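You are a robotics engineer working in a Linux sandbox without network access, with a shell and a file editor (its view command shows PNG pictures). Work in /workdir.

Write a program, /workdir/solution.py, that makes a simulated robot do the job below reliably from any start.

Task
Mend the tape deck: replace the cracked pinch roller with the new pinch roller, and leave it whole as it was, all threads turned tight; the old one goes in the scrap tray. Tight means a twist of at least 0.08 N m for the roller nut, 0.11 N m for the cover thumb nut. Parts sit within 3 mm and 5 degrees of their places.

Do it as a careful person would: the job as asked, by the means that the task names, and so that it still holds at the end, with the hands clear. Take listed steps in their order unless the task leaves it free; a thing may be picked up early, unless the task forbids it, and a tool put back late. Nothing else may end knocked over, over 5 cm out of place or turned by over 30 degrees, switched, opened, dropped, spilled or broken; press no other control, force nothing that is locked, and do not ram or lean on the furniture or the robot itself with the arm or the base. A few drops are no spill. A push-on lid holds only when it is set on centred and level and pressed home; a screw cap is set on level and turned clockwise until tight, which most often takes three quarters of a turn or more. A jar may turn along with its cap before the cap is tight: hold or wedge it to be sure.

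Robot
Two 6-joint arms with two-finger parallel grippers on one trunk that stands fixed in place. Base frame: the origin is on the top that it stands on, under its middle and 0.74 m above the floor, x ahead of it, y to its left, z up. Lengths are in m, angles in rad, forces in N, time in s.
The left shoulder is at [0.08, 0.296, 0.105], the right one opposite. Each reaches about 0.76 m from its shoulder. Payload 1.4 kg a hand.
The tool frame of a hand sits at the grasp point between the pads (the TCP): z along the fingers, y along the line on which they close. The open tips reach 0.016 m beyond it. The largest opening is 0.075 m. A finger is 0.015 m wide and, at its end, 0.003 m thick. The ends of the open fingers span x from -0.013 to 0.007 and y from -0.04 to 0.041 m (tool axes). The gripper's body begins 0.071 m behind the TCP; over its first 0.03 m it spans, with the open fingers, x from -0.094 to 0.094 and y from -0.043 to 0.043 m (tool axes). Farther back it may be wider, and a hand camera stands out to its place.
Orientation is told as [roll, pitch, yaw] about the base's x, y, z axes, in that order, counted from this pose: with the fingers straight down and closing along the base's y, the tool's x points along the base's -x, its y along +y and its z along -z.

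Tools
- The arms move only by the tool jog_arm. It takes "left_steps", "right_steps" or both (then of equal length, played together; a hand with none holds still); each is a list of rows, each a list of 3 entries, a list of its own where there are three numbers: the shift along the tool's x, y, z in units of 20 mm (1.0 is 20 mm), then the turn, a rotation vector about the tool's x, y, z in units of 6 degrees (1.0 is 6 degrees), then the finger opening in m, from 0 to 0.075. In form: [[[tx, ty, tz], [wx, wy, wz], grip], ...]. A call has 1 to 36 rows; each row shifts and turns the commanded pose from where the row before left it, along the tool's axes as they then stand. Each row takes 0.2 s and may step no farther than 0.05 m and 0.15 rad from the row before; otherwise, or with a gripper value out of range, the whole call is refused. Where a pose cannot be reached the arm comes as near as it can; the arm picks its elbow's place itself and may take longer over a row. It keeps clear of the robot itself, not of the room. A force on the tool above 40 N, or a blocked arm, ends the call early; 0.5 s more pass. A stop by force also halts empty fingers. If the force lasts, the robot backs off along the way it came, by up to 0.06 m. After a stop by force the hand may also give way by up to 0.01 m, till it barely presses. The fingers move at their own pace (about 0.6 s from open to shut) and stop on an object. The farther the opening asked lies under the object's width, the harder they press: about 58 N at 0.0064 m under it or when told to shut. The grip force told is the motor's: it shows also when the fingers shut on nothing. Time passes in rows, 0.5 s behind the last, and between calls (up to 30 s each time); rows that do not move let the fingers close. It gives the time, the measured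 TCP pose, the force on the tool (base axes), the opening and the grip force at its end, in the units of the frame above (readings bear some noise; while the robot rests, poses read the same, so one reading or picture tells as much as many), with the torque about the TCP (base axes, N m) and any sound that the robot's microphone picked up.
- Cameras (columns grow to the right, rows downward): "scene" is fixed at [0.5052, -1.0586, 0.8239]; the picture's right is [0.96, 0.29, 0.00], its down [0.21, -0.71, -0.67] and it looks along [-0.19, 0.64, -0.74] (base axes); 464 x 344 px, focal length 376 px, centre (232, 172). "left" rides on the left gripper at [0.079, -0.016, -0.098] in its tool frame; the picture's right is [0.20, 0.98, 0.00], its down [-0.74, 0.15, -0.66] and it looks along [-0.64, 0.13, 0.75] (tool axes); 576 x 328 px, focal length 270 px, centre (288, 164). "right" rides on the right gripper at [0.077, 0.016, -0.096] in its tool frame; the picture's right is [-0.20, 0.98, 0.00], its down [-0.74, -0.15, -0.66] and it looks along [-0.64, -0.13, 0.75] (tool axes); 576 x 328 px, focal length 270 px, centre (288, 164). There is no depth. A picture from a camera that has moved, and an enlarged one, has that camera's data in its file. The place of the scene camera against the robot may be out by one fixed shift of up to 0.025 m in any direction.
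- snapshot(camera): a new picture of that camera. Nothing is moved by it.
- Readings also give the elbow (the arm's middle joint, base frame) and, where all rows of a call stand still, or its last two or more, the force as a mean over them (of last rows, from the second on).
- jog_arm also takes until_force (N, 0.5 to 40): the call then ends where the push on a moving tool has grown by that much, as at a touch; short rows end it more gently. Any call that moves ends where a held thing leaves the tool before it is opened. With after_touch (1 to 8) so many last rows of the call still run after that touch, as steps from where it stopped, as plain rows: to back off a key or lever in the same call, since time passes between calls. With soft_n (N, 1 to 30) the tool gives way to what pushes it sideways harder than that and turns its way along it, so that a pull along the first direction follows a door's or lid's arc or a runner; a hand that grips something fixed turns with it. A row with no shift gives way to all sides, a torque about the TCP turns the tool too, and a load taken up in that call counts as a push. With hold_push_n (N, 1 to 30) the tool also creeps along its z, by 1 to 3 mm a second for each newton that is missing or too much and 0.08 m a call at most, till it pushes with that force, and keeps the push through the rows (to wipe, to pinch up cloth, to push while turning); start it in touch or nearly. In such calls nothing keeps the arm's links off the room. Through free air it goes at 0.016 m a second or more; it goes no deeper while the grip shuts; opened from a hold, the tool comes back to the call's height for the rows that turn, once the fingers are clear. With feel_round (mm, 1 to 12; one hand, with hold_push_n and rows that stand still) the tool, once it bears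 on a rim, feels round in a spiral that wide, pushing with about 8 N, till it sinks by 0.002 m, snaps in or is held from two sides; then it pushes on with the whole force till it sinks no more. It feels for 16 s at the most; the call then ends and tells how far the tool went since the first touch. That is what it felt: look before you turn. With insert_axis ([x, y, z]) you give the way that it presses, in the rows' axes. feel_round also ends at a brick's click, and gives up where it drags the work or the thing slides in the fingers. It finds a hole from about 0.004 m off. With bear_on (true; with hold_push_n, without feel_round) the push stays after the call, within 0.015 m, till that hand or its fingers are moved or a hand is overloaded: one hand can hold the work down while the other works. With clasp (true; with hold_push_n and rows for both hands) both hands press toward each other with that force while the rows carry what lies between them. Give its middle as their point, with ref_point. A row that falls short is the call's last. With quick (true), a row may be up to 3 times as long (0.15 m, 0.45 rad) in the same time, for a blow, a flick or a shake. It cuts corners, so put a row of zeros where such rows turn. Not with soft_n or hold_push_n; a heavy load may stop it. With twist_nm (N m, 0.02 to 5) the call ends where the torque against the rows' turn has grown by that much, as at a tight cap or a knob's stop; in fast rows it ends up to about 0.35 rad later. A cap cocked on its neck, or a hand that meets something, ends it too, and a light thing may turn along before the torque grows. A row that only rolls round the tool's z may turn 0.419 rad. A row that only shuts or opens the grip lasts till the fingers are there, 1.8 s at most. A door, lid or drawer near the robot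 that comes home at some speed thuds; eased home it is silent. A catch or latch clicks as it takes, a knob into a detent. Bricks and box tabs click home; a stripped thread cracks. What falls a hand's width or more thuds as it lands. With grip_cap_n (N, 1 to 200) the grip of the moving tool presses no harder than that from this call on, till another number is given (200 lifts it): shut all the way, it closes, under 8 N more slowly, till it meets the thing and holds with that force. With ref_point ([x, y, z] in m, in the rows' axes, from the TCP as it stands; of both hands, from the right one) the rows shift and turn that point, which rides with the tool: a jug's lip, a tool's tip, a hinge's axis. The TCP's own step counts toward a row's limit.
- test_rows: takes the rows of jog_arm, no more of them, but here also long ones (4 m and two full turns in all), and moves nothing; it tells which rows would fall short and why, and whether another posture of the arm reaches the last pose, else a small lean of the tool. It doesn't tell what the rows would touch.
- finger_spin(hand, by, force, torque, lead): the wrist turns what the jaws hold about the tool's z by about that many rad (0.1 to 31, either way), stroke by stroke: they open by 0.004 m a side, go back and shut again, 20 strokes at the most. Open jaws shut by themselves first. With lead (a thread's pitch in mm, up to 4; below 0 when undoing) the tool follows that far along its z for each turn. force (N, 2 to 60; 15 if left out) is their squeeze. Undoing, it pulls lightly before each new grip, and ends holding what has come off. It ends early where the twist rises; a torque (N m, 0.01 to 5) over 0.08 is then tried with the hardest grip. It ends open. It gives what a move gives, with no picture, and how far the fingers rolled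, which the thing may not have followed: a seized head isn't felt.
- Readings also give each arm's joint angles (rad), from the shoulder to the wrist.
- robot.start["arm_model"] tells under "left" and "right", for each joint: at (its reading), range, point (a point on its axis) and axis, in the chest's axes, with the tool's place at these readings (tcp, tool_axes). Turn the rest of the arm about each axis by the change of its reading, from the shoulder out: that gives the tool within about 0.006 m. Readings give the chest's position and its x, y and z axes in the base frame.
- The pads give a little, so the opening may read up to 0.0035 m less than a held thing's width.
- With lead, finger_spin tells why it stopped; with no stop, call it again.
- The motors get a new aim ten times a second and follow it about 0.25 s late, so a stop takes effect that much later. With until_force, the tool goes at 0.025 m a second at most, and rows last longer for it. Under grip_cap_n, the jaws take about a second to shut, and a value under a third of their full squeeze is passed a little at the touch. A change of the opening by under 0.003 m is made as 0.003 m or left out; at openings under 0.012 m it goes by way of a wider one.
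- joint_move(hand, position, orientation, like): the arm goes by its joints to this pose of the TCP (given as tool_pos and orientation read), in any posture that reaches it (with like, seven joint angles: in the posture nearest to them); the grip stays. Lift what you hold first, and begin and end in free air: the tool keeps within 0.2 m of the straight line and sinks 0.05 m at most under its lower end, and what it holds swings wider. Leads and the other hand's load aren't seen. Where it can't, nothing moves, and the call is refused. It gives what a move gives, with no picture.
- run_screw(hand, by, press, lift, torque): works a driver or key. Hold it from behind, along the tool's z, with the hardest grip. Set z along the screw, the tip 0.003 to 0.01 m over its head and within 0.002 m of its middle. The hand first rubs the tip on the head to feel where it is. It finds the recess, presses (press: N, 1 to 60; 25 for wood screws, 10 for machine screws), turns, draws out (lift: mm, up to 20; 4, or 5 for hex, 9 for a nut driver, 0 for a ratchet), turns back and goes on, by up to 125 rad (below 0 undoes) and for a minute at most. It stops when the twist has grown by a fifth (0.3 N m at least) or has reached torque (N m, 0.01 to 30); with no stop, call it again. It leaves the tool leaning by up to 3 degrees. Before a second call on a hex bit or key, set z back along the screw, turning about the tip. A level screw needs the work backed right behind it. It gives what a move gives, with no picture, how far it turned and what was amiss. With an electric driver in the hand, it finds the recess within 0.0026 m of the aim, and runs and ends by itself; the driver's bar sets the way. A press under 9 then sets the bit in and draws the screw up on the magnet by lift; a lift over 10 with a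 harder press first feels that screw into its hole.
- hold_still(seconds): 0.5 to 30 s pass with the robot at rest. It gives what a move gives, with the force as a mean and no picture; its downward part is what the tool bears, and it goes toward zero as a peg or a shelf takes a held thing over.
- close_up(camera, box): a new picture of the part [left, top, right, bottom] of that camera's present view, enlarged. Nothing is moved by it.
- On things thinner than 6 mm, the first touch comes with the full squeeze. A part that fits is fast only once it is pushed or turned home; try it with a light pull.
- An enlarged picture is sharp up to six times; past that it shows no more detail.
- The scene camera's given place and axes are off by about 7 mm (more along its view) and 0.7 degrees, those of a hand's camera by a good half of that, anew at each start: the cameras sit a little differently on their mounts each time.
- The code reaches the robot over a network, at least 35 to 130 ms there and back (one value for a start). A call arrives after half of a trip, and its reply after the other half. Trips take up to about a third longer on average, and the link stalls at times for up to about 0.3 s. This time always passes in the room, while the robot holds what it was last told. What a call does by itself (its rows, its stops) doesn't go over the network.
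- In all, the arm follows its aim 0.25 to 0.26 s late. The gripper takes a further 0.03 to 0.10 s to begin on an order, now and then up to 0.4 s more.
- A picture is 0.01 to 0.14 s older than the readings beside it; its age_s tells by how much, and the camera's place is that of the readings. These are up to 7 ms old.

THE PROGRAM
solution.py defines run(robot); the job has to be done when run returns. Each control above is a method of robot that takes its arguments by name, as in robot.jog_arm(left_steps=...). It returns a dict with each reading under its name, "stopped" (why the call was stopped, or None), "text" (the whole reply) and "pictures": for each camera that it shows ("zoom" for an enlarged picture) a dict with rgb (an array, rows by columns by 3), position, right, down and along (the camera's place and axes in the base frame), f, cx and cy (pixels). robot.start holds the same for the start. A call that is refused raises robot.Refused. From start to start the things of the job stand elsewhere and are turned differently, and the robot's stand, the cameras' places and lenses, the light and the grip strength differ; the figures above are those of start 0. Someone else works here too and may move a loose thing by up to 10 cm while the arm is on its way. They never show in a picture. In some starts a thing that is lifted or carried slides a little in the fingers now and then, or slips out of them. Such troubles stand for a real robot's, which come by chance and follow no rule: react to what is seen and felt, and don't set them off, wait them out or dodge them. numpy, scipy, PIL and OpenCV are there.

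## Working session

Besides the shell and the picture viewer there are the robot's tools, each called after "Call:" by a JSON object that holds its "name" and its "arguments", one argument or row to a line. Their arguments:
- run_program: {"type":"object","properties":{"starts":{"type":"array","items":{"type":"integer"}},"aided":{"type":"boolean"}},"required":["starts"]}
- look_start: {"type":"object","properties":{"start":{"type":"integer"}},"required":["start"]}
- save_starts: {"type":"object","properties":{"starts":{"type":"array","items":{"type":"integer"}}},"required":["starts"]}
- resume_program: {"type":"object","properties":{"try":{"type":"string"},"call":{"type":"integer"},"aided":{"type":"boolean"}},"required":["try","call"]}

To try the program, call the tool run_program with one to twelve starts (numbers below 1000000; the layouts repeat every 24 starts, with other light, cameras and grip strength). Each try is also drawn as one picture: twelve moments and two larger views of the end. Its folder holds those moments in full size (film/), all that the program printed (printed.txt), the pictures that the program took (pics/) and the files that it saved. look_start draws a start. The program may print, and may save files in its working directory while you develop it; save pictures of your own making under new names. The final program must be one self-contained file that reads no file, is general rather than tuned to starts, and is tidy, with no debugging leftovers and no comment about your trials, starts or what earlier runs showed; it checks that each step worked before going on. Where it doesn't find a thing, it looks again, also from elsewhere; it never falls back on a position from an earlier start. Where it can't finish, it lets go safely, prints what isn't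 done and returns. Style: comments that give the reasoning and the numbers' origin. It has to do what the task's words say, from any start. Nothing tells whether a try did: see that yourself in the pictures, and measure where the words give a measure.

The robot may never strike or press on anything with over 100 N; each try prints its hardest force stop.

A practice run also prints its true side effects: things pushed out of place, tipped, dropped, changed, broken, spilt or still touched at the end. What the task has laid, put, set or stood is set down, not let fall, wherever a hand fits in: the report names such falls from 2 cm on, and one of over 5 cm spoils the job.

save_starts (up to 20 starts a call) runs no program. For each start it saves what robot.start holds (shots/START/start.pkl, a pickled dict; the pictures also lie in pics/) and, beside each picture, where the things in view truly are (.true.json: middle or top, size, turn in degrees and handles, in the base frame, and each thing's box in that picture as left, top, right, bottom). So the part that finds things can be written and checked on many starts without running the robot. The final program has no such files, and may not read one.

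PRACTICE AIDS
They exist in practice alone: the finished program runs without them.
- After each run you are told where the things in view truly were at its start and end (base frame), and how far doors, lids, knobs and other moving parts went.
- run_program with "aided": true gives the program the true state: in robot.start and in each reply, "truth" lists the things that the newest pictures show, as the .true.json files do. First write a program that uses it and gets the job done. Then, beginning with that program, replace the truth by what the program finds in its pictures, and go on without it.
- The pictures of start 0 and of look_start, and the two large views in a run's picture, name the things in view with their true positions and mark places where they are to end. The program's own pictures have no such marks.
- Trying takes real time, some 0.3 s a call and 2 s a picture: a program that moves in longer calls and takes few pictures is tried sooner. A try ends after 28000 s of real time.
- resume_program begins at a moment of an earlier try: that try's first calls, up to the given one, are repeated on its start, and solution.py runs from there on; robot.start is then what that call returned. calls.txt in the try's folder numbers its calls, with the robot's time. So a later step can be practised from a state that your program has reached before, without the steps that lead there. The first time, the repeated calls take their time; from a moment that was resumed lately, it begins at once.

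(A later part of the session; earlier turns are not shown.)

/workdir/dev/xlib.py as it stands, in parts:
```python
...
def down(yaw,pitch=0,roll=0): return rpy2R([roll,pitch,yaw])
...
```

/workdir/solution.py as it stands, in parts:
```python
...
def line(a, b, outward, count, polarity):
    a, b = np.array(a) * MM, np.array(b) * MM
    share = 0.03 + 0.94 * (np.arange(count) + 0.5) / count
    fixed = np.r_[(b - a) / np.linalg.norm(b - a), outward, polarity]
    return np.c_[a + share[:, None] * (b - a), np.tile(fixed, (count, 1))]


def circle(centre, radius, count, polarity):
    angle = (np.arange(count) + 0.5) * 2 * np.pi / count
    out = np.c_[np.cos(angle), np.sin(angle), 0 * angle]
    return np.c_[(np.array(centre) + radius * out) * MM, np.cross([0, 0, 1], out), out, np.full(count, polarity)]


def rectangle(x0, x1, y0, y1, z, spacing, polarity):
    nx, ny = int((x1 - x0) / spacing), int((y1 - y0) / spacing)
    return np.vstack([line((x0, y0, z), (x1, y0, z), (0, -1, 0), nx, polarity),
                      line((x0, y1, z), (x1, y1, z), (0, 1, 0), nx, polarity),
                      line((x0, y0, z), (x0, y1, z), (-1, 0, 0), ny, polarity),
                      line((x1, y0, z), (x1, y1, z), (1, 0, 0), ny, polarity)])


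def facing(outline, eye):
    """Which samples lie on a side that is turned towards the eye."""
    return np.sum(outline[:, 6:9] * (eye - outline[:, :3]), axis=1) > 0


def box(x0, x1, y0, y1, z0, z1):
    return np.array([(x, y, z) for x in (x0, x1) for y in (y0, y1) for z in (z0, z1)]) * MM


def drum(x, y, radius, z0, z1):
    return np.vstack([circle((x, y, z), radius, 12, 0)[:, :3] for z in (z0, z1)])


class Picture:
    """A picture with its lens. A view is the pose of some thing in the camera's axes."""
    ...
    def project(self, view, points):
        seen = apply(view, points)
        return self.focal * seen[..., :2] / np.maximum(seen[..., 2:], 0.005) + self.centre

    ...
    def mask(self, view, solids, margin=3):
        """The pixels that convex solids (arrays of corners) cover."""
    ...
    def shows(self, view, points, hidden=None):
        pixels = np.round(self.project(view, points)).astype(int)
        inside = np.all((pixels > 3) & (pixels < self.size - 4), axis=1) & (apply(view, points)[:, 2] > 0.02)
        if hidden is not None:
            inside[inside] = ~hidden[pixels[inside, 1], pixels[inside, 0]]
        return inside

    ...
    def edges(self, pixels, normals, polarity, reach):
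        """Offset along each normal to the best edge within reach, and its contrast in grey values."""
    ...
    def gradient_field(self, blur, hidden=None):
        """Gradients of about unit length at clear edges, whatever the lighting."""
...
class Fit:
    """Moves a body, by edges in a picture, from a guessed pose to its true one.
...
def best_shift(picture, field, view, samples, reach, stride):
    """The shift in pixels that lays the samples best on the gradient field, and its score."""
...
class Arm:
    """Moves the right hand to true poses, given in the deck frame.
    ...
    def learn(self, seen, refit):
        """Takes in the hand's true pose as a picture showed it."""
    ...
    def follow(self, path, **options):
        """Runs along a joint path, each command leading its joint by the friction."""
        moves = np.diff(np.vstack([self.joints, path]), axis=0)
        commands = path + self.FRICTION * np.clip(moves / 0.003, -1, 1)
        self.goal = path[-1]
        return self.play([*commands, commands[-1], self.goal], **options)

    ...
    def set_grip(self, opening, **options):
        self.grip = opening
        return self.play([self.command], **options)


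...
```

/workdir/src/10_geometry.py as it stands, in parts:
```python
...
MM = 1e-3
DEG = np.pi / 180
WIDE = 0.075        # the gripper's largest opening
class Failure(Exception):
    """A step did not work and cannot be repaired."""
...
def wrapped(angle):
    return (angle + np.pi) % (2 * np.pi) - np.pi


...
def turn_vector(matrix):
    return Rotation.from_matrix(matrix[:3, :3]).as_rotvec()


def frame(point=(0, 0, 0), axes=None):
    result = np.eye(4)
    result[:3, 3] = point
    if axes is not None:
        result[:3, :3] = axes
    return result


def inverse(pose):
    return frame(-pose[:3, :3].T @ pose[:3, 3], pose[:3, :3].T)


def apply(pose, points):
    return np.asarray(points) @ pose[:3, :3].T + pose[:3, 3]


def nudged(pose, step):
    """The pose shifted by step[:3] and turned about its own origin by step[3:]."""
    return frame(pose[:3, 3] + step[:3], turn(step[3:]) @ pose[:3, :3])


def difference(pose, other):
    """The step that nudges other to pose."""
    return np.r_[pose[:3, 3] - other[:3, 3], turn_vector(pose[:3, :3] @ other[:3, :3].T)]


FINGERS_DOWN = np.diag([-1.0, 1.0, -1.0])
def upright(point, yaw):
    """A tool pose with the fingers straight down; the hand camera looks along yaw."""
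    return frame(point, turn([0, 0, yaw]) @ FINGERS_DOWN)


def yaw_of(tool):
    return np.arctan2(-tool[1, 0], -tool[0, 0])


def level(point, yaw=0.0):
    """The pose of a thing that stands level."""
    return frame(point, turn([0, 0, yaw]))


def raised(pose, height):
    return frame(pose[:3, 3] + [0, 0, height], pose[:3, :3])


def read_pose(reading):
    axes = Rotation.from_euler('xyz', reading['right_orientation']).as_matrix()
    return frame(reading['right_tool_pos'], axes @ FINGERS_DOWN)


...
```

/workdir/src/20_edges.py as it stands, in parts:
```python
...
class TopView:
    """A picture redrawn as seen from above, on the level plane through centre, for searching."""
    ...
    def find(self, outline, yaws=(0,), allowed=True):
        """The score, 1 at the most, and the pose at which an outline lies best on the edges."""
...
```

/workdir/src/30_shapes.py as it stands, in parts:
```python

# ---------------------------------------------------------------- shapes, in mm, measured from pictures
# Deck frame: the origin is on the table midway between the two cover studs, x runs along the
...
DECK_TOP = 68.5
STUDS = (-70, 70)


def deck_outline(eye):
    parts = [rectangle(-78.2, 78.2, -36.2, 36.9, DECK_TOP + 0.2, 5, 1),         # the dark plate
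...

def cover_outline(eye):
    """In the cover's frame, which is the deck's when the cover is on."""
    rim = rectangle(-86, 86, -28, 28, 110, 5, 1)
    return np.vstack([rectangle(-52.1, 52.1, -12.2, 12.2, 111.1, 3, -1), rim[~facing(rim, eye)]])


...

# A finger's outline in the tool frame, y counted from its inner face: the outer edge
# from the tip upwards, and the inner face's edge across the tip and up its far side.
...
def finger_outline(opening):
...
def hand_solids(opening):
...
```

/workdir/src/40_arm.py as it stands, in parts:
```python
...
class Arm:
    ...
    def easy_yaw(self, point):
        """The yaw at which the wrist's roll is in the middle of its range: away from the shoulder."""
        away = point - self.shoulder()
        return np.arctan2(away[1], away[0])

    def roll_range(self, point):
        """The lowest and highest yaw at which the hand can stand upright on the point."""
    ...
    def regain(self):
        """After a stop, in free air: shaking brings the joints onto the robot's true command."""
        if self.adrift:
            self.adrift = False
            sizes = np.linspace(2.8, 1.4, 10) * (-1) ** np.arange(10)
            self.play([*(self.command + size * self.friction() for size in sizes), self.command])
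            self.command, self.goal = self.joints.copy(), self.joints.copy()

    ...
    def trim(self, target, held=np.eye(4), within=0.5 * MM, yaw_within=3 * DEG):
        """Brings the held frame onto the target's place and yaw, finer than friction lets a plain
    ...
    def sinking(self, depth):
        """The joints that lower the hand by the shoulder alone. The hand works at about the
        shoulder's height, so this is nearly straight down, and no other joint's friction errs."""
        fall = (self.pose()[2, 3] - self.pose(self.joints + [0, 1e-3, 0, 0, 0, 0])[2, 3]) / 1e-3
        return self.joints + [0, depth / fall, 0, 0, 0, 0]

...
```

View /workdir/tmp/m.png

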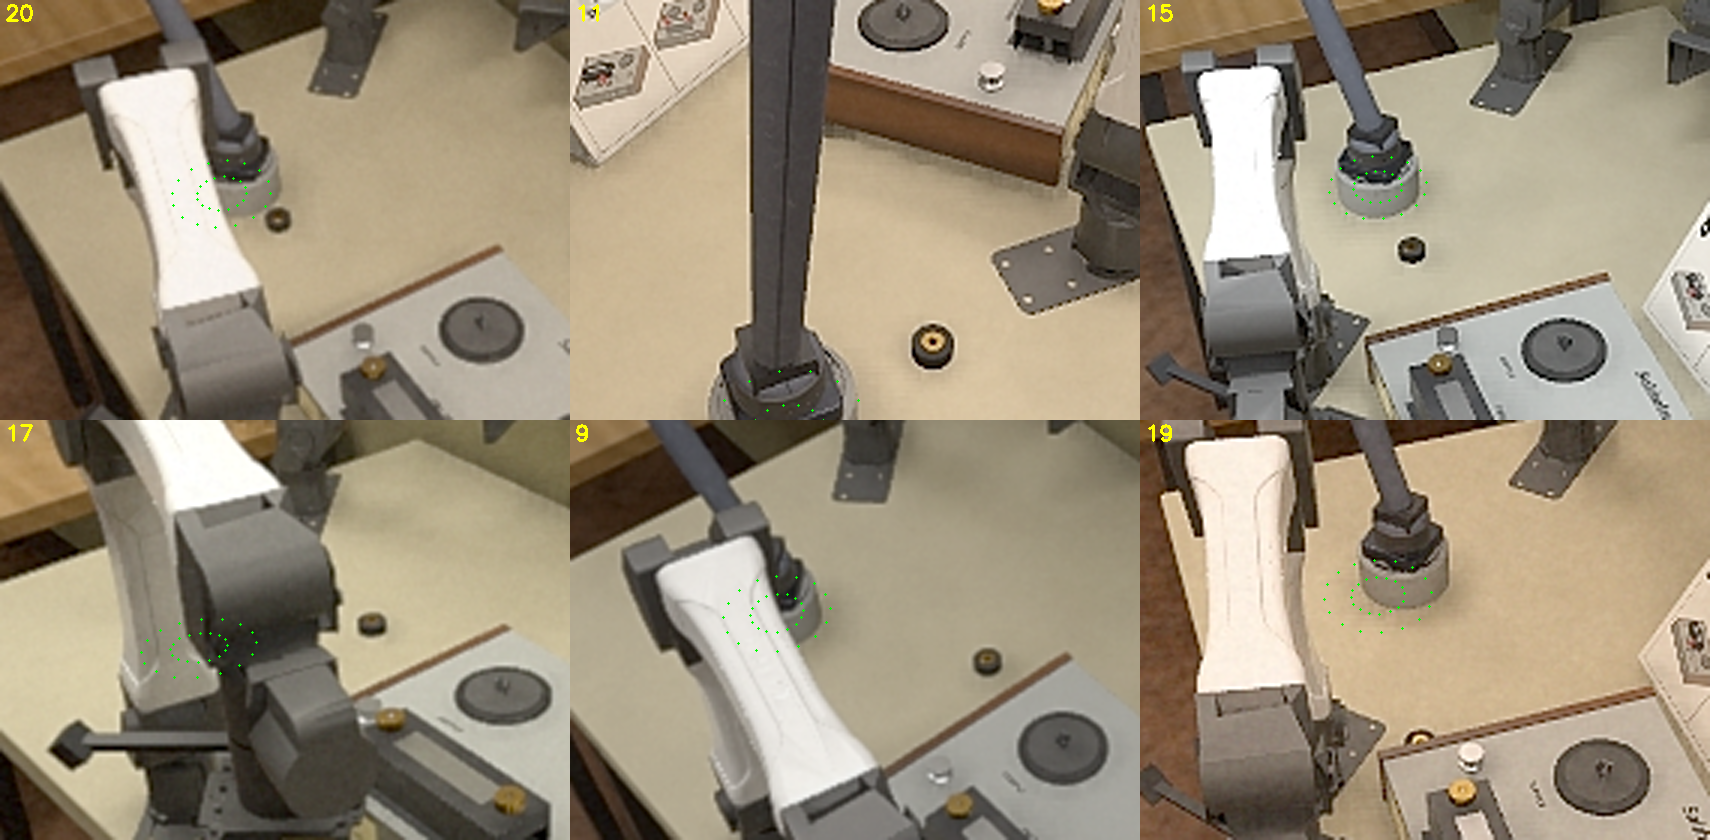

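```bash
cd /workdir
python3 - <<'E'
s=open('/workdir/src/30_shapes.py').read()
a=s.index("def cover_outline");b=s.index("# A finger's outline")
s=s[:a]+'''# The deck's plan, for searching, and what stands on it and can hide its edges.
DECK_PLAN = np.vstack([rectangle(-181.4, 181.4, -46.6, 221.7, 0, 8, 0),
                       circle((-88, 138, 0), 43.55, 48, 0), circle((88, 138, 0), 43.55, 48, 0)])
DECK_SOLID = box(-182, 182, -47, 222, 0, 70)
FIXTURES = [drum(-70, 0, 5, 68, 123), drum(70, 0, 5, 68, 123), box(-51, -19, 0, 18, 68, 89),
            drum(20, 17, 3, 68, 91), drum(20, -4, 3, 68, 103)]


class Ring:
    """A round part with a bore. Its frame lies in the middle of its underside; place is its pose
    in the deck frame and, while it is carried, held is its pose in the tool frame."""
    yaws = (0,)
    grip_height = 18 * MM       # the fingertips, 16 mm beyond the TCP, stay 2 mm above the underside

    def __init__(self, name, radii, height, place=None):
        self.name, self.width, self.height = name, 2 * radii[0] * MM, height * MM
        self.face = np.vstack([circle((0, 0, height), radius, int(4 * radius) + 12, 0) for radius in radii])
        self.solid = drum(0, 0, radii[0] + 0.5, 0, height)
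        self.place, self.held = None if place is None else level(np.array(place) * MM), None

    def outline(self, eye):
        return self.face


class Cover:
    """The head cover, with its frame in the middle of its foot."""
    name, width, height = 'head cover', 56 * MM, 41 * MM
    yaws = np.arange(0, 180, 2) * DEG
    grip_height = 22 * MM       # held low, so that the hand can lift it over the studs without leaning
    label, rim = rectangle(-52.1, 52.1, -12.2, 12.2, 42.1, 3, -1), rectangle(-86, 86, -28, 28, 41, 5, 0)
    face = np.vstack([label, rim])
    solid = box(-86, 86, -28, 28, 0, 42)

    def __init__(self):
        self.place, self.held = level((0, 0, COVER_FOOT * MM)), None

    def outline(self, eye):
        holes = [circle((x, 0, 41), 3.5, 12, 0) for x in STUDS]
        return np.vstack([self.label, self.rim[~facing(self.rim, eye)], *holes])


'''+s[b:]
s=s.replace("STUDS = (-70, 70)\n","STUDS = (-70, 70)\nSPINDLE = (20, -4)\nCOVER_FOOT = 69\n")
open('/workdir/src/30_shapes.py','w').write(s)
E
cat > src/50_eyes.py <<'E'


# ---------------------------------------------------------------- the hand camera

class Eyes:
    """Finds the hand's true pose over the deck, and the loose things, in the hand camera's pictures."""

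    def __init__(self, robot, arm, things):
        self.robot, self.arm, self.things = robot, arm, things
        # The pose of the tool in the camera's axes: as told at first, then as the fingers show.
        self.tool_view = inverse(Picture(robot.start['pictures']['right']).camera) @ read_pose(robot.start)
        self.picture = None

    def snapshot(self, camera='right'):
        return Picture(self.robot.snapshot(camera=camera)['pictures'][camera])

    def close_up(self, view, point, zoom):
        half = self.picture.size / zoom / 2
        middle = np.clip(self.picture.project(view, point), half, self.picture.size - half)
        corners = np.round(np.r_[middle - half, middle + half]).astype(int).tolist()
        return Picture(self.robot.close_up(camera='right', box=corners)['pictures']['zoom'])

    def view(self):
        return self.tool_view @ inverse(self.arm.pose())

    def hand_mask(self, picture):
        return picture.mask(self.tool_view, hand_solids(self.arm.opening))

    def pose_of(self, thing):
        return thing.place if thing.held is None else self.arm.pose() @ thing.held

    def solids(self, but=None):
        return [apply(self.pose_of(thing), thing.solid) for thing in self.things
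                if thing is not but and self.pose_of(thing) is not None]

    def fit_fingers(self):
        """The camera sits up to 12 mm and half a degree off its told place; the fingers show where."""
        self.picture = self.snapshot()
        samples, pose = finger_outline(self.arm.opening), self.tool_view
        for picture, reaches in ((self.picture, (16, 10, 6, 4, 2)), (self.close_up(pose, (0, 0, 0), 2.6), (5, 3, 2))):
            fit = Fit(picture, np.eye(4), pose, lambda view: samples[picture.shows(view, samples[:, :3])],
                      [6 * MM] * 3 + [0.25 * DEG] * 3, reaches)
            pose = fit.pose
        log('fingers %.2f' % fit.share, inverse(pose)[:3, 3] / MM)  # DEV
        if fit.share > 0.7:
            self.tool_view = pose
        return fit.share > 0.7

    def track(self, search):
        """Fits the deck in the picture, from the arm's idea of its pose; search is in pixels."""
        picture, tool, view = self.picture, self.arm.pose(), self.view()
        hand_mask = self.hand_mask(picture)
        solids = FIXTURES + self.solids()
        # The deck is fitted as a body that turns about the place of the fingertips.
        pivot = frame(tool[:3, 3])

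        def outline(pivot_view):
            deck_view = pivot_view @ inverse(pivot)
            samples = deck_outline(inverse(deck_view)[:3, 3])
            samples = samples[picture.shows(deck_view, samples[:, :3], hand_mask | picture.mask(deck_view, solids))]
            samples[:, :3] -= pivot[:3, 3]
            return samples

        guess, spread, reaches = pivot, [3 * MM] * 3 + [1.5 * DEG] * 3, (6, 4, 2.5, 1.5)
        if search and len(samples := outline(view @ pivot)):
            field, best = picture.gradient_field(3, hand_mask), -np.inf
            for spin in np.stack(np.meshgrid(*[np.arange(-6, 7, 3) * DEG] * 3), -1).reshape(-1, 3):
                pose = nudged(pivot, np.r_[0, 0, 0, spin])
                shift, score = best_shift(picture, field, view @ pose, samples, search, 4)
                if score > best:
                    depth = np.median(apply(view @ pose, samples[:, :3])[:, 2])
                    best, guess = score, nudged(pose, np.r_[view[:2, :3].T @ shift * depth / picture.focal, 0, 0, 0])
            spread, reaches = [20 * MM] * 3 + [5 * DEG] * 3, (14, 10, 8) + reaches
        fit = Fit(picture, view, guess, outline, spread, reaches)
        return fit, pivot @ inverse(fit.pose) @ tool

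    def look(self, refit=False, search=0, again=True):
        """Takes a picture and, if it shows enough of the deck, corrects the arm's idea of its pose."""
        if again:
            self.picture = self.snapshot()
        fit, tool = self.track(search)
        good = fit.share > 0.6 and fit.count > 70
        log('  look %.2f %d' % (fit.share, fit.count), difference(tool, self.arm.pose())[:3] / MM, (difference(tool, self.arm.pose())[3:] / DEG).round(1))  # DEV
        if good:
            self.arm.learn(tool, refit)
        return good

    def fit(self, thing, world, guess, spread, picture=None):
        """Fits a thing in a close-up of the latest picture; world is the view of its pose's frame."""
        if picture is None:
            extent = np.ptp(self.picture.project(world @ guess, thing.face[:, :3]), axis=0)
            zoom = np.min(self.picture.size / (extent + 30))
            picture = self.close_up(world @ guess, (0, 0, thing.height), min(zoom, 3.5)) if zoom > 1.5 else self.picture
        hidden = self.hand_mask(picture)

        def outline(view):
            samples = thing.outline(inverse(view)[:3, 3])
            return samples[picture.shows(view, samples[:, :3], hidden)]

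        pixel = np.linalg.norm(apply(world @ guess, (0, 0, 0))) / picture.focal
        reaches = np.maximum(np.array([3, 2, 1.2, 0.8, 0.8]) * MM / pixel, 2)
        fit = Fit(picture, world, guess, outline, spread, reaches, least_contrast=5)
        fit.picture, fit.good = picture, fit.share > 0.55 and fit.count > 0.3 * len(thing.face)
        log('  fit', thing.name, '%.2f %d/%d' % (fit.share, fit.count, len(thing.face)), fit.pose[:3, 3] / MM, 'd', difference(fit.pose, guess)[:3] / MM, (difference(fit.pose, guess)[3:] / DEG).round(1))  # DEV
        return fit

    def measure(self, thing, guess=None):
        """Refines where a thing stands; tells whether it is there."""
        guess = thing.place if guess is None else guess
        # Heights on the deck are known; the table's is known less well, so far from the deck.
        rise = 0.2 * MM if guess[2, 3] > 0.05 else 3 * MM
        fit = self.fit(thing, self.view(), guess, [3 * MM, 3 * MM, rise, 0.05 * DEG, 0.05 * DEG, 3 * DEG])
        if fit.good:
            thing.place = fit.pose
        return fit.good

    def measure_held(self, thing):
        """Checks how a thing sits in the fingers, and takes it in if it has slid."""
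        fit = self.fit(thing, self.tool_view, thing.held, [2 * MM, 2 * MM, 0.2 * MM, 0.1 * DEG, 0.1 * DEG, 2 * DEG])
        if fit.good and np.linalg.norm(difference(fit.pose, thing.held)[:3]) < 0.6 * MM:
            thing.held = fit.pose
            return True
        # Between flat pads it can only shift along them and pivot about the closing line.
        fit = self.fit(thing, self.tool_view, thing.held, [2 * MM, 0.5 * MM, 2 * MM, 0.3 * DEG, 4 * DEG, 1 * DEG],
                       fit.picture)
        if fit.good:
            thing.held = fit.pose
        return fit.good

    def search(self, thing, centre, reach, allowed=None):
        """Looks for a thing that stands at centre's height; gives the score and the pose."""
        view = self.view()
        hidden = self.hand_mask(self.picture)
        if centre[2] < 0.05:
            hidden |= self.picture.mask(view, [DECK_SOLID])
        size = np.abs(thing.face[:, :2]).max()
        top = TopView(self.picture, view, centre + [0, 0, thing.height], reach + size, 1 * MM, hidden)
        free = np.linalg.norm((top.points - centre)[..., :2], axis=2) < reach
        for other in self.things:
            if other is not thing and isinstance(other, Ring) and other.place is not None and other.held is None:
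                apart = top.points - apply(other.place, (0, 0, other.height))
                free &= (np.linalg.norm(apart[..., :2], axis=2) > 0.012) | (abs(apart[0, 0, 2]) > 6 * MM)
        if allowed is not None:
            free &= allowed(top.points)
        score, pose = top.find(thing.face, thing.yaws, free)
        log('  search', thing.name, '%.2f' % score, pose[:3, 3] / MM)  # DEV
        return score, raised(pose, -thing.height)
E
cat > src/60_job.py <<'E'


# ---------------------------------------------------------------- the job

class Lost(Exception):
    """The thing that was carried is no longer in the fingers."""


class Thread:
    """A nut's stud: where the nut sits when tight, the stud's tip, and the thread's pitch and turns."""

    def __init__(self, nut, tip, pitch, turns):
        self.nut, self.seat, self.tip = nut, nut.place[:3, 3].copy(), tip * MM
        self.pitch, self.turns = pitch * MM, turns


class Job:
    TRAVEL = 0.155      # the TCP's height at which fingers and a held ring pass over the studs
    HOVER = 0.028       # this far above its grasp, the hand does not hide a thing from its camera
    GAP = 0.015         # the fingers open this much wider than a thing

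    def __init__(self, robot):
        self.robot = robot
        self.cover = Cover()
        nuts = [Ring(f'{side} thumb nut', (11.0, 2.7), 13, (x, 0, 110)) for side, x in zip(('left', 'right'), STUDS)]
        self.roller_nut = Ring('roller nut', (11.5, 3.3), 11.2, (*SPINDLE, 94))
        self.spacer = Ring('spacer', (10.5, 3.3), 7, (*SPINDLE, 87))
        self.old_roller = Ring('cracked roller', (15, 6, 3.2), 13, (*SPINDLE, 74))
        self.new_roller = Ring('new roller', (15, 6, 3.2), 13)
        self.thumb_threads = [Thread(nut, 123, 0.8, 6) for nut in nuts]
        self.roller_thread = Thread(self.roller_nut, 102, 1.0, 2)
        self.arm = Arm(robot)
        self.eyes = Eyes(robot, self.arm, [self.cover, *nuts, self.roller_nut, self.spacer, self.old_roller,
                                           self.new_roller])
        self.carried = None

    # ------------------------------------------------------------ getting about

    def move(self, *poses, **options):
        """A move that has to run to its end, and to keep what it carries."""
        played = self.arm.move(*poses, **options)
        self.check_hold()
        if not played:
            raise Failure(f"the hand was stopped: {self.arm.reading['stopped'] or 'out of reach'}")

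    def check_hold(self):
        thing = self.carried
        if thing is not None and self.arm.opening < thing.width - 4 * MM:
            thing.place, thing.held, self.carried = self.eyes.pose_of(thing), None, None
            raise Lost(thing.name)

    def travel(self, target):
        """Up, round the shoulder in an arc, so as to keep clear of the arm's own foot, and down."""
        arm = self.arm
        arm.regain()
        here, shoulder = arm.pose(arm.goal), arm.shoulder()
        height = max(self.TRAVEL, target[2, 3])
        ends = np.array([(np.linalg.norm((pose[:3, 3] - shoulder)[:2]), arm.easy_yaw(pose[:3, 3]),
                          wrapped(yaw_of(pose) - arm.easy_yaw(pose[:3, 3]))) for pose in (here, target)])
        count = int(np.max(np.abs(ends[1] - ends[0])[1:] / [25 * DEG, 100 * DEG])) + 1
        arc = [upright((*(shoulder[:2] + radius * np.array([np.cos(angle), np.sin(angle)])), height), angle + roll)
               for radius, angle, roll in np.linspace(*ends, count + 1)[1:-1]]
        self.move(raised(here, height - here[2, 3]), *arc, raised(target, height - target[2, 3]), target)

    def find_deck(self):
        arm, eyes = self.arm, self.eyes
        arm.grip = WIDE
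        self.move(raised(arm.pose(), 0.165 - arm.pose()[2, 3]))
        for _ in range(3):
            scene = eyes.snapshot('scene')
            top = TopView(scene, inverse(scene.camera), np.r_[arm.kinematics.points[0][:2] + [0.2, 0], 0.071], 0.7, 5 * MM)
            score, pose = top.find(DECK_PLAN, np.arange(0, 360, 4) * DEG)
            log('deck %.2f' % score, pose[:3, 3], yaw_of(pose @ frame(axes=FINGERS_DOWN)) / DEG)  # DEV
            if score > 0.4:
                arm.deck = raised(pose, -pose[2, 3])
                self.travel(upright((0, 0, 0.165), arm.easy_yaw(np.zeros(3))))
                if eyes.fit_fingers():
                    # The scene camera is out by up to 40 mm; the hand's camera sets that right.
                    top = TopView(eyes.picture, eyes.view(), np.array([0, 0, 0.071]), 0.32, 4 * MM,
                                  eyes.hand_mask(eyes.picture))
                    near = np.linalg.norm(top.points[..., :2], axis=2) < 0.07
                    score, pose = top.find(DECK_PLAN, np.arange(-9, 10, 3) * DEG, near)
                    log('deck %.2f' % score, pose[:3, 3], yaw_of(pose @ frame(axes=FINGERS_DOWN)) / DEG)  # DEV
                    arm.deck = arm.deck @ raised(pose, -pose[2, 3])
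                    if eyes.look(refit=True, search=32, again=False):
                        return
            # The arm may be hiding the deck: swing it aside and look again.
            arm.follow(np.linspace(arm.goal, [-1.2, *arm.goal[1:]], 15))
        raise Failure('the tape deck was not found')

    def calibrate(self):
        """Pictures from poses that differ in place and roll tell the joints' offsets."""
        seen = 0
        for x, y, roll in ((-0.07, 0, -50), (-0.07, 0, 50), (0.07, 0, 60), (0.07, 0, -50), (0, 0.09, -30)):
            point = np.array([x, y, self.TRAVEL])
            self.travel(upright(point, self.arm.easy_yaw(point) + roll * DEG))
            seen += self.eyes.look(refit=True) or self.eyes.look(refit=True, search=24, again=False)
        log('offsets', self.arm.offsets / DEG)  # DEV
        if seen < 3:
            raise Failure('the deck is not seen well enough to work on it')

    # ------------------------------------------------------------ taking and setting down

    def grasp(self, thing, yaw):
        return upright(thing.place[:3, 3] + [0, 0, thing.grip_height], yaw)

    def sight(self, thing):
        """Tells whether the latest picture shows the thing at or near its place."""
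        score, pose = self.eyes.search(thing, thing.place[:3, 3], 0.012)
        if isinstance(thing, Cover):
            pose = level(pose[:3, 3], heading(thing.place) + wrapped(2 * (heading(pose) - heading(thing.place))) / 2)
        return score > 0.25 and self.eyes.measure(thing, pose)

    def reach_for(self, thing, yaw):
        """Brings the open fingers round a thing."""
        arm = self.arm
        arm.grip = min(thing.width + self.GAP, WIDE)
        self.travel(raised(self.grasp(thing, yaw), self.HOVER + thing.height - 0.01))
        self.eyes.look(refit=True)
        if not self.sight(thing):
            raise Failure(f'the {thing.name} was not found')
        if isinstance(thing, Cover):
            yaw = heading(thing.place) + np.pi * np.round((yaw - heading(thing.place)) / np.pi)
        self.move(raised(self.grasp(thing, yaw), 0.012), self.grasp(thing, yaw), pace=0.008)
        self.eyes.look()
        arm.trim(self.grasp(thing, yaw), within=0.6 * MM, yaw_within=1 * DEG)
        show(arm, 'at ' + thing.name, self.grasp(thing, yaw))  # DEV

    def close_on(self, thing, force):
        self.arm.set_grip(0, grip_cap_n=force)
        return abs(self.arm.opening - thing.width) < 3.5 * MM

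    def take_over(self, thing):
        """Notes how a gripped thing sits in the hand, while it still stands at a known height."""
        self.eyes.look()
        self.eyes.measure(thing)
        thing.held, self.carried = inverse(self.arm.pose()) @ thing.place, thing
        show(self.arm, 'holds', None, 'held', thing.held[:3, 3] / MM)  # DEV

    def pick(self, thing, yaw):
        self.reach_for(thing, yaw)
        if not self.close_on(thing, 25):
            raise Failure(f'the {thing.name} was not gripped')
        self.take_over(thing)

    def holding_at(self, point, yaw):
        """The tool's pose, at about that yaw, that holds the carried thing level on the point."""
        pose = inverse(self.carried.held)
        return level(point, yaw - yaw_of(pose)) @ pose

    def release(self):
        thing = self.carried
        thing.place = level(self.eyes.pose_of(thing)[:3, 3], heading(self.eyes.pose_of(thing)))
        thing.held = self.carried = None
        self.arm.set_grip(min(thing.width + self.GAP, WIDE))

    def slide(self, height, pace=2.5 * MM):
        """Moves the carried thing straight along its pin, to that height of its underside."""
        here = self.eyes.pose_of(self.carried)
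        self.move(self.holding_at((*here[:2, 3], height), yaw_of(self.arm.pose())), pace=pace, dither=0.7)
        show(self.arm, 'slid', None, (self.eyes.pose_of(self.carried)[:3, 3] - (*here[:2, 3], height)) / MM)  # DEV
        return self.eyes.pose_of(self.carried)[2, 3]

    def draw_off(self, tip):
        if self.slide(tip + 6 * MM) < tip + 1 * MM:
            raise Failure(f'the {self.carried.name} sticks on its pin')

    def set_down(self, point, yaw):
        thing = self.carried
        self.travel(self.holding_at(point + [0, 0, 0.012], yaw))
        self.eyes.look(refit=True)
        self.eyes.measure_held(thing)
        # 3 mm past the surface presses with about 2 N.
        self.move(self.holding_at(point - [0, 0, 3 * MM], yaw), pace=3 * MM)
        show(self.arm, 'down', None, (self.eyes.pose_of(thing)[:3, 3] - point) / MM)  # DEV
        self.release()
        thing.place[2, 3] = point[2]
        self.eyes.look()
        self.eyes.measure(thing)

    # ------------------------------------------------------------ threads

    def swing(self, thread, start, angle, rise=0.0, spin=0.25, **options):
        """Turns the tool from a pose about the stud's axis, following the thread."""
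        count = int(abs(angle) / spin) + 2
        shares = np.r_[np.arange(0.5, count - 1) / (count - 1), 1]      # half steps at both ends
        axis = frame(thread.seat)
        poses = [raised(axis @ level((0, 0, 0), angle * share) @ inverse(axis) @ start,
                        (thread.pitch * angle / (2 * np.pi) + rise) * share) for share in shares]
        return self.arm.move(*poses, pace=1, spin=1, **options)

    def regrip(self, thread, yaw, bias):
        """Opens, swings back to the yaw and centres the fingers on the nut. Returns the new bias:
        the hand misses by much the same each time, so the next swing aims off by that."""
        arm, nut = self.arm, thread.nut
        arm.set_grip(nut.width + self.GAP)
        arm.regain()
        target, now = self.grasp(nut, yaw), yaw_of(arm.pose())
        now = arm.easy_yaw(thread.seat) + wrapped(now - arm.easy_yaw(thread.seat))
        start = nudged(self.grasp(nut, now), np.r_[bias, 0, 0, 0])
        self.swing(thread, start, yaw - now, -thread.pitch * (yaw - now) / (2 * np.pi), spin=0.36)
        miss = difference(arm.pose(), target)[:3]
        show(arm, 'back', target)  # DEV
        arm.trim(target, within=1 * MM, yaw_within=10 * DEG)
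        return np.clip(bias - 0.6 * miss, -3 * MM, 3 * MM)

    def comes_up(self, thread):
        """A light pull: a nut in its thread rises by under 1 mm, a free one goes with the hand."""
        start = self.arm.pose()
        self.move(raised(start, 6 * MM), raised(start, 6.1 * MM), raised(start, 6.2 * MM), pace=2 * MM, dither=0.7)
        rise = self.arm.pose()[2, 3] - start[2, 3]
        show(self.arm, 'pull %.1f' % (rise / MM), start)  # DEV
        if rise > 3 * MM:
            return True
        self.move(start, pace=4 * MM)
        return False

    def unscrew(self, thread):
        arm, nut = self.arm, thread.nut
        middle = arm.easy_yaw(thread.seat)
        self.reach_for(nut, middle)
        thread.seat[:2] = nut.place[:2, 3]
        low, high = arm.roll_range(self.grasp(nut, 0)[:3, 3])
        turned, bias, yaw = 0.0, np.zeros(3), middle
        while turned < 3 * thread.turns * 2 * np.pi + 30:
            if not self.close_on(nut, 30):
                raise Failure(f'the {nut.name} was not gripped')
            start = arm.pose()
            self.swing(thread, start, high - yaw)
            turned += high - yaw
            nut.place[2, 3] = thread.seat[2] + thread.pitch * turned / (2 * np.pi)
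            show(arm, 'turned %.2f' % (turned / 2 / np.pi), self.grasp(nut, high))  # DEV
            if turned > (thread.turns - 1) * 2 * np.pi:
                held = inverse(arm.pose()) @ nut.place
                if self.comes_up(thread):
                    nut.held, self.carried = held, nut
                    return self.draw_off(thread.tip)
            bias, yaw = self.regrip(thread, low, bias), low
            if thread is self.roller_thread: self.eyes.look(); self.eyes.fit(nut, self.eyes.view(), nut.place, [.3 * MM, .3 * MM, 3 * MM] + [1e-3] * 3); log(truth(self.robot, 'roller nut'))  # DEV
        raise Failure(f'the {nut.name} does not come off')

    # ------------------------------------------------------------ the steps

    def park_nut(self, thread, x, y):
        self.unscrew(thread)
        point = np.array([x, y, DECK_TOP]) * MM
        self.set_down(point, self.arm.easy_yaw(point))

    def park_cover(self):
        self.pick(self.cover, 0)
        self.slide(0.130, pace=6 * MM)
        self.set_down(np.array([0, 132, DECK_TOP]) * MM, 90 * DEG)

    def park_ring(self, ring, x, y):
        self.pick(ring, 90 * DEG)
        self.draw_off(self.roller_thread.tip)
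        point = np.array([x, y, DECK_TOP]) * MM
        self.set_down(point, self.arm.easy_yaw(point))

    def steps(self):
        left, right = self.thumb_threads
        return [('find the deck', self.find_deck),
                ('calibrate', self.calibrate),
                ('take off the left thumb nut', lambda: self.park_nut(left, -66, 64)),
                ('take off the right thumb nut', lambda: self.park_nut(right, 66, 64)),
                ('take off the cover', self.park_cover),
                ('take off the roller nut', lambda: self.park_nut(self.roller_thread, 118, -14)),
                ('take off the spacer', lambda: self.park_ring(self.spacer, -118, -14)),
                ('take off the roller', lambda: self.park_ring(self.old_roller, 125, 75))]
E
python3 - <<'E'
s=open('/workdir/src/10_geometry.py').read()
s=s.replace("def raised(pose","def heading(pose):\n    return np.arctan2(pose[1, 0], pose[0, 0])\n\n\ndef raised(pose")
open('/workdir/src/10_geometry.py','w').write(s)
E
cat > dev/harness.py <<'E'


# ======== dev harness
import pickle, time, traceback
np.set_printoptions(precision=1, suppress=True, linewidth=250)
OUT=open('trace.txt','w')
class Rec:
    def __init__(s,r): s.r=r;s.start=r.start;s.Refused=r.Refused;s.log=[('start',{},r.start)];s.t=0;s.base=0
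    def __getattr__(s,name):
        def f(**k):
            r=getattr(s.r,name)(**k);s.t=r.get('time',s.t)
            s.log.append((name,k,dict(r,state=JOB and (JOB.arm.pose(),JOB.eyes.tool_view,JOB.arm.opening))))
            ex={a:v for a,v in r.items() if not a.startswith(('left_','right_','chest','text','pictures','truth','time','right joints allow','taken','stopped in','stops so')) and v is not None and name not in('close_up','test_rows')}
            if ex: log('   !!',name,str(ex)[:250])
            return r
        return f
    def save(s): pickle.dump(s.log,open('log.pkl','wb'))
REC=None;JOB=None;T0=time.time()
def truth(robot,key='nut'):
    for n,k,r in robot.log[::-1]:
        if 'truth' in r: return [(t['name'][:9],t['centre'],t['yaw'],t['tilt']) for t in r['truth'] if key in t['name'] and 'centre' in t]
def log(*a): print(f'[{REC.base+len(REC.log)-1} {REC.t:.0f}s]',*a,file=OUT,flush=True)
def show(arm,tag,target=None,*more):
    P=arm.pose();r=arm.reading
    tilt=np.degrees(turn_vector(P[:3,:3]@upright((0,0,0),yaw_of(P))[:3,:3].T))[:2]
    log(tag,*(('p',P[:3,3]*1e3) if target is None else('err',difference(P,target)[:3]*1e3)),'yaw %.1f'%np.degrees(yaw_of(P)),'tilt',tilt,'F',*r['right_ft_force'],'M',*r['right_moment'],'w %.1f'%(arm.opening*1e3),r['right_grip_force'],*more)
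import io
class Pick(pickle.Pickler):
    def persistent_id(s,o):
        if o is REC: return 'robot'
        if isinstance(o,type) and o.__name__ in CLASSES: return o.__name__
class Unpick(pickle.Unpickler):
    def persistent_load(s,p): return REC if p=='robot' else globals()[p]
CLASSES='Job Arm Eyes Kinematics Ring Cover Thread Picture Tray'.split()
def savestate(name,job):
    with open(name+'.pkl','wb') as f: Pick(f).dump((job,REC.base+len(REC.log)-1))
    log('STATE',name,'real %.0f'%(time.time()-T0))
def loadstate(f):
    global JOB
    JOB,REC.base=Unpick(open('/workdir/runs/'+f+'.pkl','rb')).load();return JOB
def fresh(robot):
    global JOB
    JOB=Job(robot);return JOB
def dosteps(job,a=0,b=99):
    for i,(name,step) in list(enumerate(job.steps()))[a:b]:
        log('=====',i,name);step();savestate('s%d'%i,job)
def run(robot):
    global REC
    REC=Rec(robot)
    try: main(REC)
    except Exception:
        log(traceback.format_exc()[-900:]);print('EXC',traceback.format_exc().splitlines()[-1])
    finally: REC.save()
E
cat > dev/build.sh <<'E'
#!/bin/bash
cd /workdir; cat src/[0-6]*.py dev/harness.py "$@" > solution.py; python3 -m py_compile solution.py && echo built
E
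cat > tmp/lib.py <<'E'
import glob,pickle,sys,time,os
for f in sorted(glob.glob('/workdir/src/[0-6]*.py')): exec(compile(open(f).read(),f,'exec'))
np.set_printoptions(precision=2, suppress=True, linewidth=200)
def log(*a): print(*a)
def show(*a): pass
class Unpick(pickle.Unpickler):
    def persistent_load(s,p): return None if p=='robot' else globals()[p]
def loadstate(f): return Unpick(open('/workdir/runs/'+f+'.pkl','rb')).load()[0]
def load(run): return pickle.load(open(f'/workdir/runs/{run}/log.pkl','rb'))
E
cat > dev/e10.py <<'E'
def main(robot):
    job=fresh(robot);dosteps(job,0,2);arm,eyes=job.arm,job.eyes
    # survey pictures for tray and roller
    for x,y,yaw in((.13,.06,20),(.13,.06,-20),(.14,.14,10),(-.15,.08,150),(-.15,.16,150),(-.24,.08,150),(-.24,.1,110),(-.26,.06,190)):
        job.travel(upright((x,y,.155),yaw*DEG));eyes.look();show(arm,'survey')
    # trim tests
    for x in(-.07,.07):
        T=upright((x,0,.148),arm.easy_yaw(np.array((x,0,0))));job.travel(T);eyes.look()
        for k in range(3):
            job.move(raised(T,.01),T);show(arm,'moved',T);n=len(robot.log);ok=arm.trim(T,within=.3*MM);eyes.look();show(arm,'trim %s %d'%(ok,len(robot.log)-n-1),T)
            P=arm.pose();arm.follow(np.linspace(arm.joints,arm.sinking(.005),4)[1:]);show(arm,'sunk',P)
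    job.reach_for(job.thumb_threads[1].nut,arm.easy_yaw(np.array((.07,0,0))))
E
dev/build.sh dev/e10.py
```

```text
built
```

Call:
{"name": "run_program", "arguments": {
  "starts": [6,11,17,19,20,9]
}}

```text
start 6: the program ran to its end; ended at 98 s after 84 calls; force stops 0; side effects: none; picture: runs/015_start6/film.png
truly, at the start (base frame, m): head cover middle [0.298, -0.38, 0.09], turned -45.0 degrees; cover thumb nut middle [0.249, -0.331, 0.116], turned -45.0 degrees; cover thumb nut middle [0.348, -0.43, 0.116], turned -45.0 degrees; deck scrap top [0.511, -0.561, 0.004], turned -25.0 degrees; tape deck middle [0.361, -0.318, 0.062], turned -45.0 degrees; leaflet middle [0.514, -0.026, 0.133], turned -51.0 degrees; scrap tray middle [0.511, -0.561, 0.013], turned -25.0 degrees
truly, at the end (base frame, m): new pinch roller middle [0.258, -0.114, 0.007], turned -122.0 degrees; head cover middle [0.298, -0.38, 0.09], turned -45.0 degrees; cover thumb nut middle [0.249, -0.331, 0.116], turned -45.0 degrees; cover thumb nut middle [0.348, -0.43, 0.116], turned -45.0 degrees; deck scrap top [0.511, -0.561, 0.004], turned -25.0 degrees; tape deck middle [0.361, -0.318, 0.062], turned -45.0 degrees; scrap tray middle [0.511, -0.561, 0.013], turned -25.0 degrees; leaflet middle [0.514, -0.026, 0.133], turned -51.0 degrees

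start 11: the program ran to its end; ended at 96 s after 80 calls; force stops 0; side effects: none; picture: runs/015_start11/film.png
truly, at the start (base frame, m): new pinch roller middle [0.024, -0.121, 0.007], turned 19.0 degrees; head cover middle [0.298, -0.381, 0.089], turned -45.0 degrees; cover thumb nut middle [0.248, -0.331, 0.116], turned -45.0 degrees; cover thumb nut middle [0.347, -0.431, 0.116], turned -82.0 degrees; tape deck middle [0.36, -0.319, 0.062], turned -45.0 degrees; scrap tray middle [0.428, -0.657, 0.013], turned -45.0 degrees; leaflet middle [0.521, -0.035, 0.133], turned -54.0 degrees
truly, at the end (base frame, m): new pinch roller middle [0.024, -0.121, 0.007], turned 19.0 degrees; head cover middle [0.298, -0.381, 0.089], turned -45.0 degrees; cover thumb nut middle [0.248, -0.331, 0.116], turned -45.0 degrees; cover thumb nut middle [0.347, -0.431, 0.116], turned -82.0 degrees; deck scrap top [0.428, -0.657, 0.004], turned -45.0 degrees; tape deck middle [0.36, -0.319, 0.062], turned -45.0 degrees; scrap tray middle [0.428, -0.657, 0.013], turned -45.0 degrees; leaflet middle [0.521, -0.035, 0.133], turned -54.0 degrees

start 17: the program ran to its end; ended at 102 s after 85 calls; force stops 0; side effects: none; picture: runs/015_start17/film.png
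truly, at the start (base frame, m): new pinch roller middle [0.184, 0.003, 0.007], turned -31.0 degrees; head cover middle [0.298, -0.38, 0.09], turned -45.0 degrees; cover thumb nut middle [0.249, -0.331, 0.116], turned -45.0 degrees; cover thumb nut middle [0.348, -0.43, 0.116], turned -66.0 degrees; deck scrap top [0.584, -0.585, 0.004], turned -41.0 degrees; tape deck middle [0.361, -0.318, 0.062], turned -45.0 degrees; scrap tray middle [0.584, -0.585, 0.013], turned -41.0 degrees
truly, at the end (base frame, m): new pinch roller middle [0.184, 0.003, 0.007], turned -31.0 degrees; head cover middle [0.298, -0.38, 0.09], turned -45.0 degrees; cover thumb nut middle [0.249, -0.331, 0.116], turned -45.0 degrees; cover thumb nut middle [0.348, -0.43, 0.116], turned -66.0 degrees; deck scrap top [0.584, -0.585, 0.004], turned -41.0 degrees; tape deck middle [0.361, -0.318, 0.062], turned -45.0 degrees; scrap tray middle [0.584, -0.585, 0.013], turned -41.0 degrees; leaflet middle [0.652, -0.151, 0.133], turned -44.0 degrees

start 19: the program ran to its end; ended at 100 s after 84 calls; force stops 0; side effects: none; picture: runs/015_start19/film.png
truly, at the start (base frame, m): new pinch roller middle [0.139, -0.214, 0.007], turned 49.0 degrees; head cover middle [0.298, -0.38, 0.09], turned -45.0 degrees; cover thumb nut middle [0.249, -0.331, 0.116], turned -45.0 degrees; cover thumb nut middle [0.348, -0.43, 0.116], turned -65.0 degrees; deck scrap top [0.525, -0.553, 0.004], turned -6.0 degrees; tape deck middle [0.361, -0.318, 0.062], turned -45.0 degrees; scrap tray middle [0.525, -0.553, 0.013], turned -6.0 degrees; leaflet middle [0.501, -0.07, 0.133], turned -43.0 degrees
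truly, at the end (base frame, m): new pinch roller middle [0.139, -0.214, 0.007], turned 49.0 degrees; head cover middle [0.298, -0.38, 0.09], turned -45.0 degrees; cover thumb nut middle [0.249, -0.331, 0.116], turned -45.0 degrees; cover thumb nut middle [0.348, -0.43, 0.116], turned -65.0 degrees; deck scrap top [0.525, -0.553, 0.004], turned -6.0 degrees; tape deck middle [0.361, -0.318, 0.062], turned -45.0 degrees; scrap tray middle [0.525, -0.553, 0.013], turned -6.0 degrees; leaflet middle [0.501, -0.07, 0.133], turned -43.0 degrees

start 20: the program ran to its end; ended at 123 s after 105 calls; force stops 0; side effects: none; picture: runs/015_start20/film.png
truly, at the start (base frame, m): new pinch roller middle [0.063, -0.047, 0.007], turned -149.0 degrees; head cover middle [0.298, -0.38, 0.09], turned -45.0 degrees; cover thumb nut middle [0.249, -0.331, 0.116], turned -45.0 degrees; cover thumb nut middle [0.348, -0.43, 0.116], turned -67.0 degrees; deck scrap top [0.631, -0.566, 0.004], turned -55.0 degrees; tape deck middle [0.361, -0.318, 0.062], turned -45.0 degrees
truly, at the end (base frame, m): new pinch roller middle [0.063, -0.047, 0.007], turned -149.0 degrees; head cover middle [0.298, -0.38, 0.09], turned -45.0 degrees; cover thumb nut middle [0.249, -0.331, 0.116], turned -45.0 degrees; cover thumb nut middle [0.348, -0.43, 0.116], turned -67.0 degrees; deck scrap top [0.631, -0.566, 0.004], turned -55.0 degrees; tape deck middle [0.361, -0.318, 0.062], turned -45.0 degrees; scrap tray middle [0.631, -0.566, 0.013], turned -55.0 degrees; leaflet middle [0.6, -0.128, 0.133], turned -59.0 degrees

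start 9: the program ran to its end; ended at 112 s after 94 calls; force stops 0; side effects: none; picture: runs/015_start9/film.png
truly, at the start (base frame, m): new pinch roller middle [0.243, -0.057, 0.007], turned 58.0 degrees; head cover middle [0.298, -0.381, 0.09], turned -45.0 degrees; cover thumb nut middle [0.249, -0.331, 0.116], turned -45.0 degrees; cover thumb nut middle [0.348, -0.43, 0.116], turned -45.0 degrees; deck scrap top [0.585, -0.599, 0.004], turned -35.0 degrees; tape deck middle [0.361, -0.319, 0.062], turned -45.0 degrees; scrap tray middle [0.585, -0.599, 0.013], turned -35.0 degrees
truly, at the end (base frame, m): head cover middle [0.298, -0.381, 0.09], turned -45.0 degrees; cover thumb nut middle [0.249, -0.331, 0.116], turned -45.0 degrees; cover thumb nut middle [0.348, -0.43, 0.116], turned -45.0 degrees; deck scrap top [0.585, -0.599, 0.004], turned -35.0 degrees; tape deck middle [0.361, -0.319, 0.062], turned -45.0 degrees; scrap tray middle [0.585, -0.599, 0.013], turned -35.0 degrees; leaflet middle [0.657, -0.193, 0.133], turned -50.0 degrees
```

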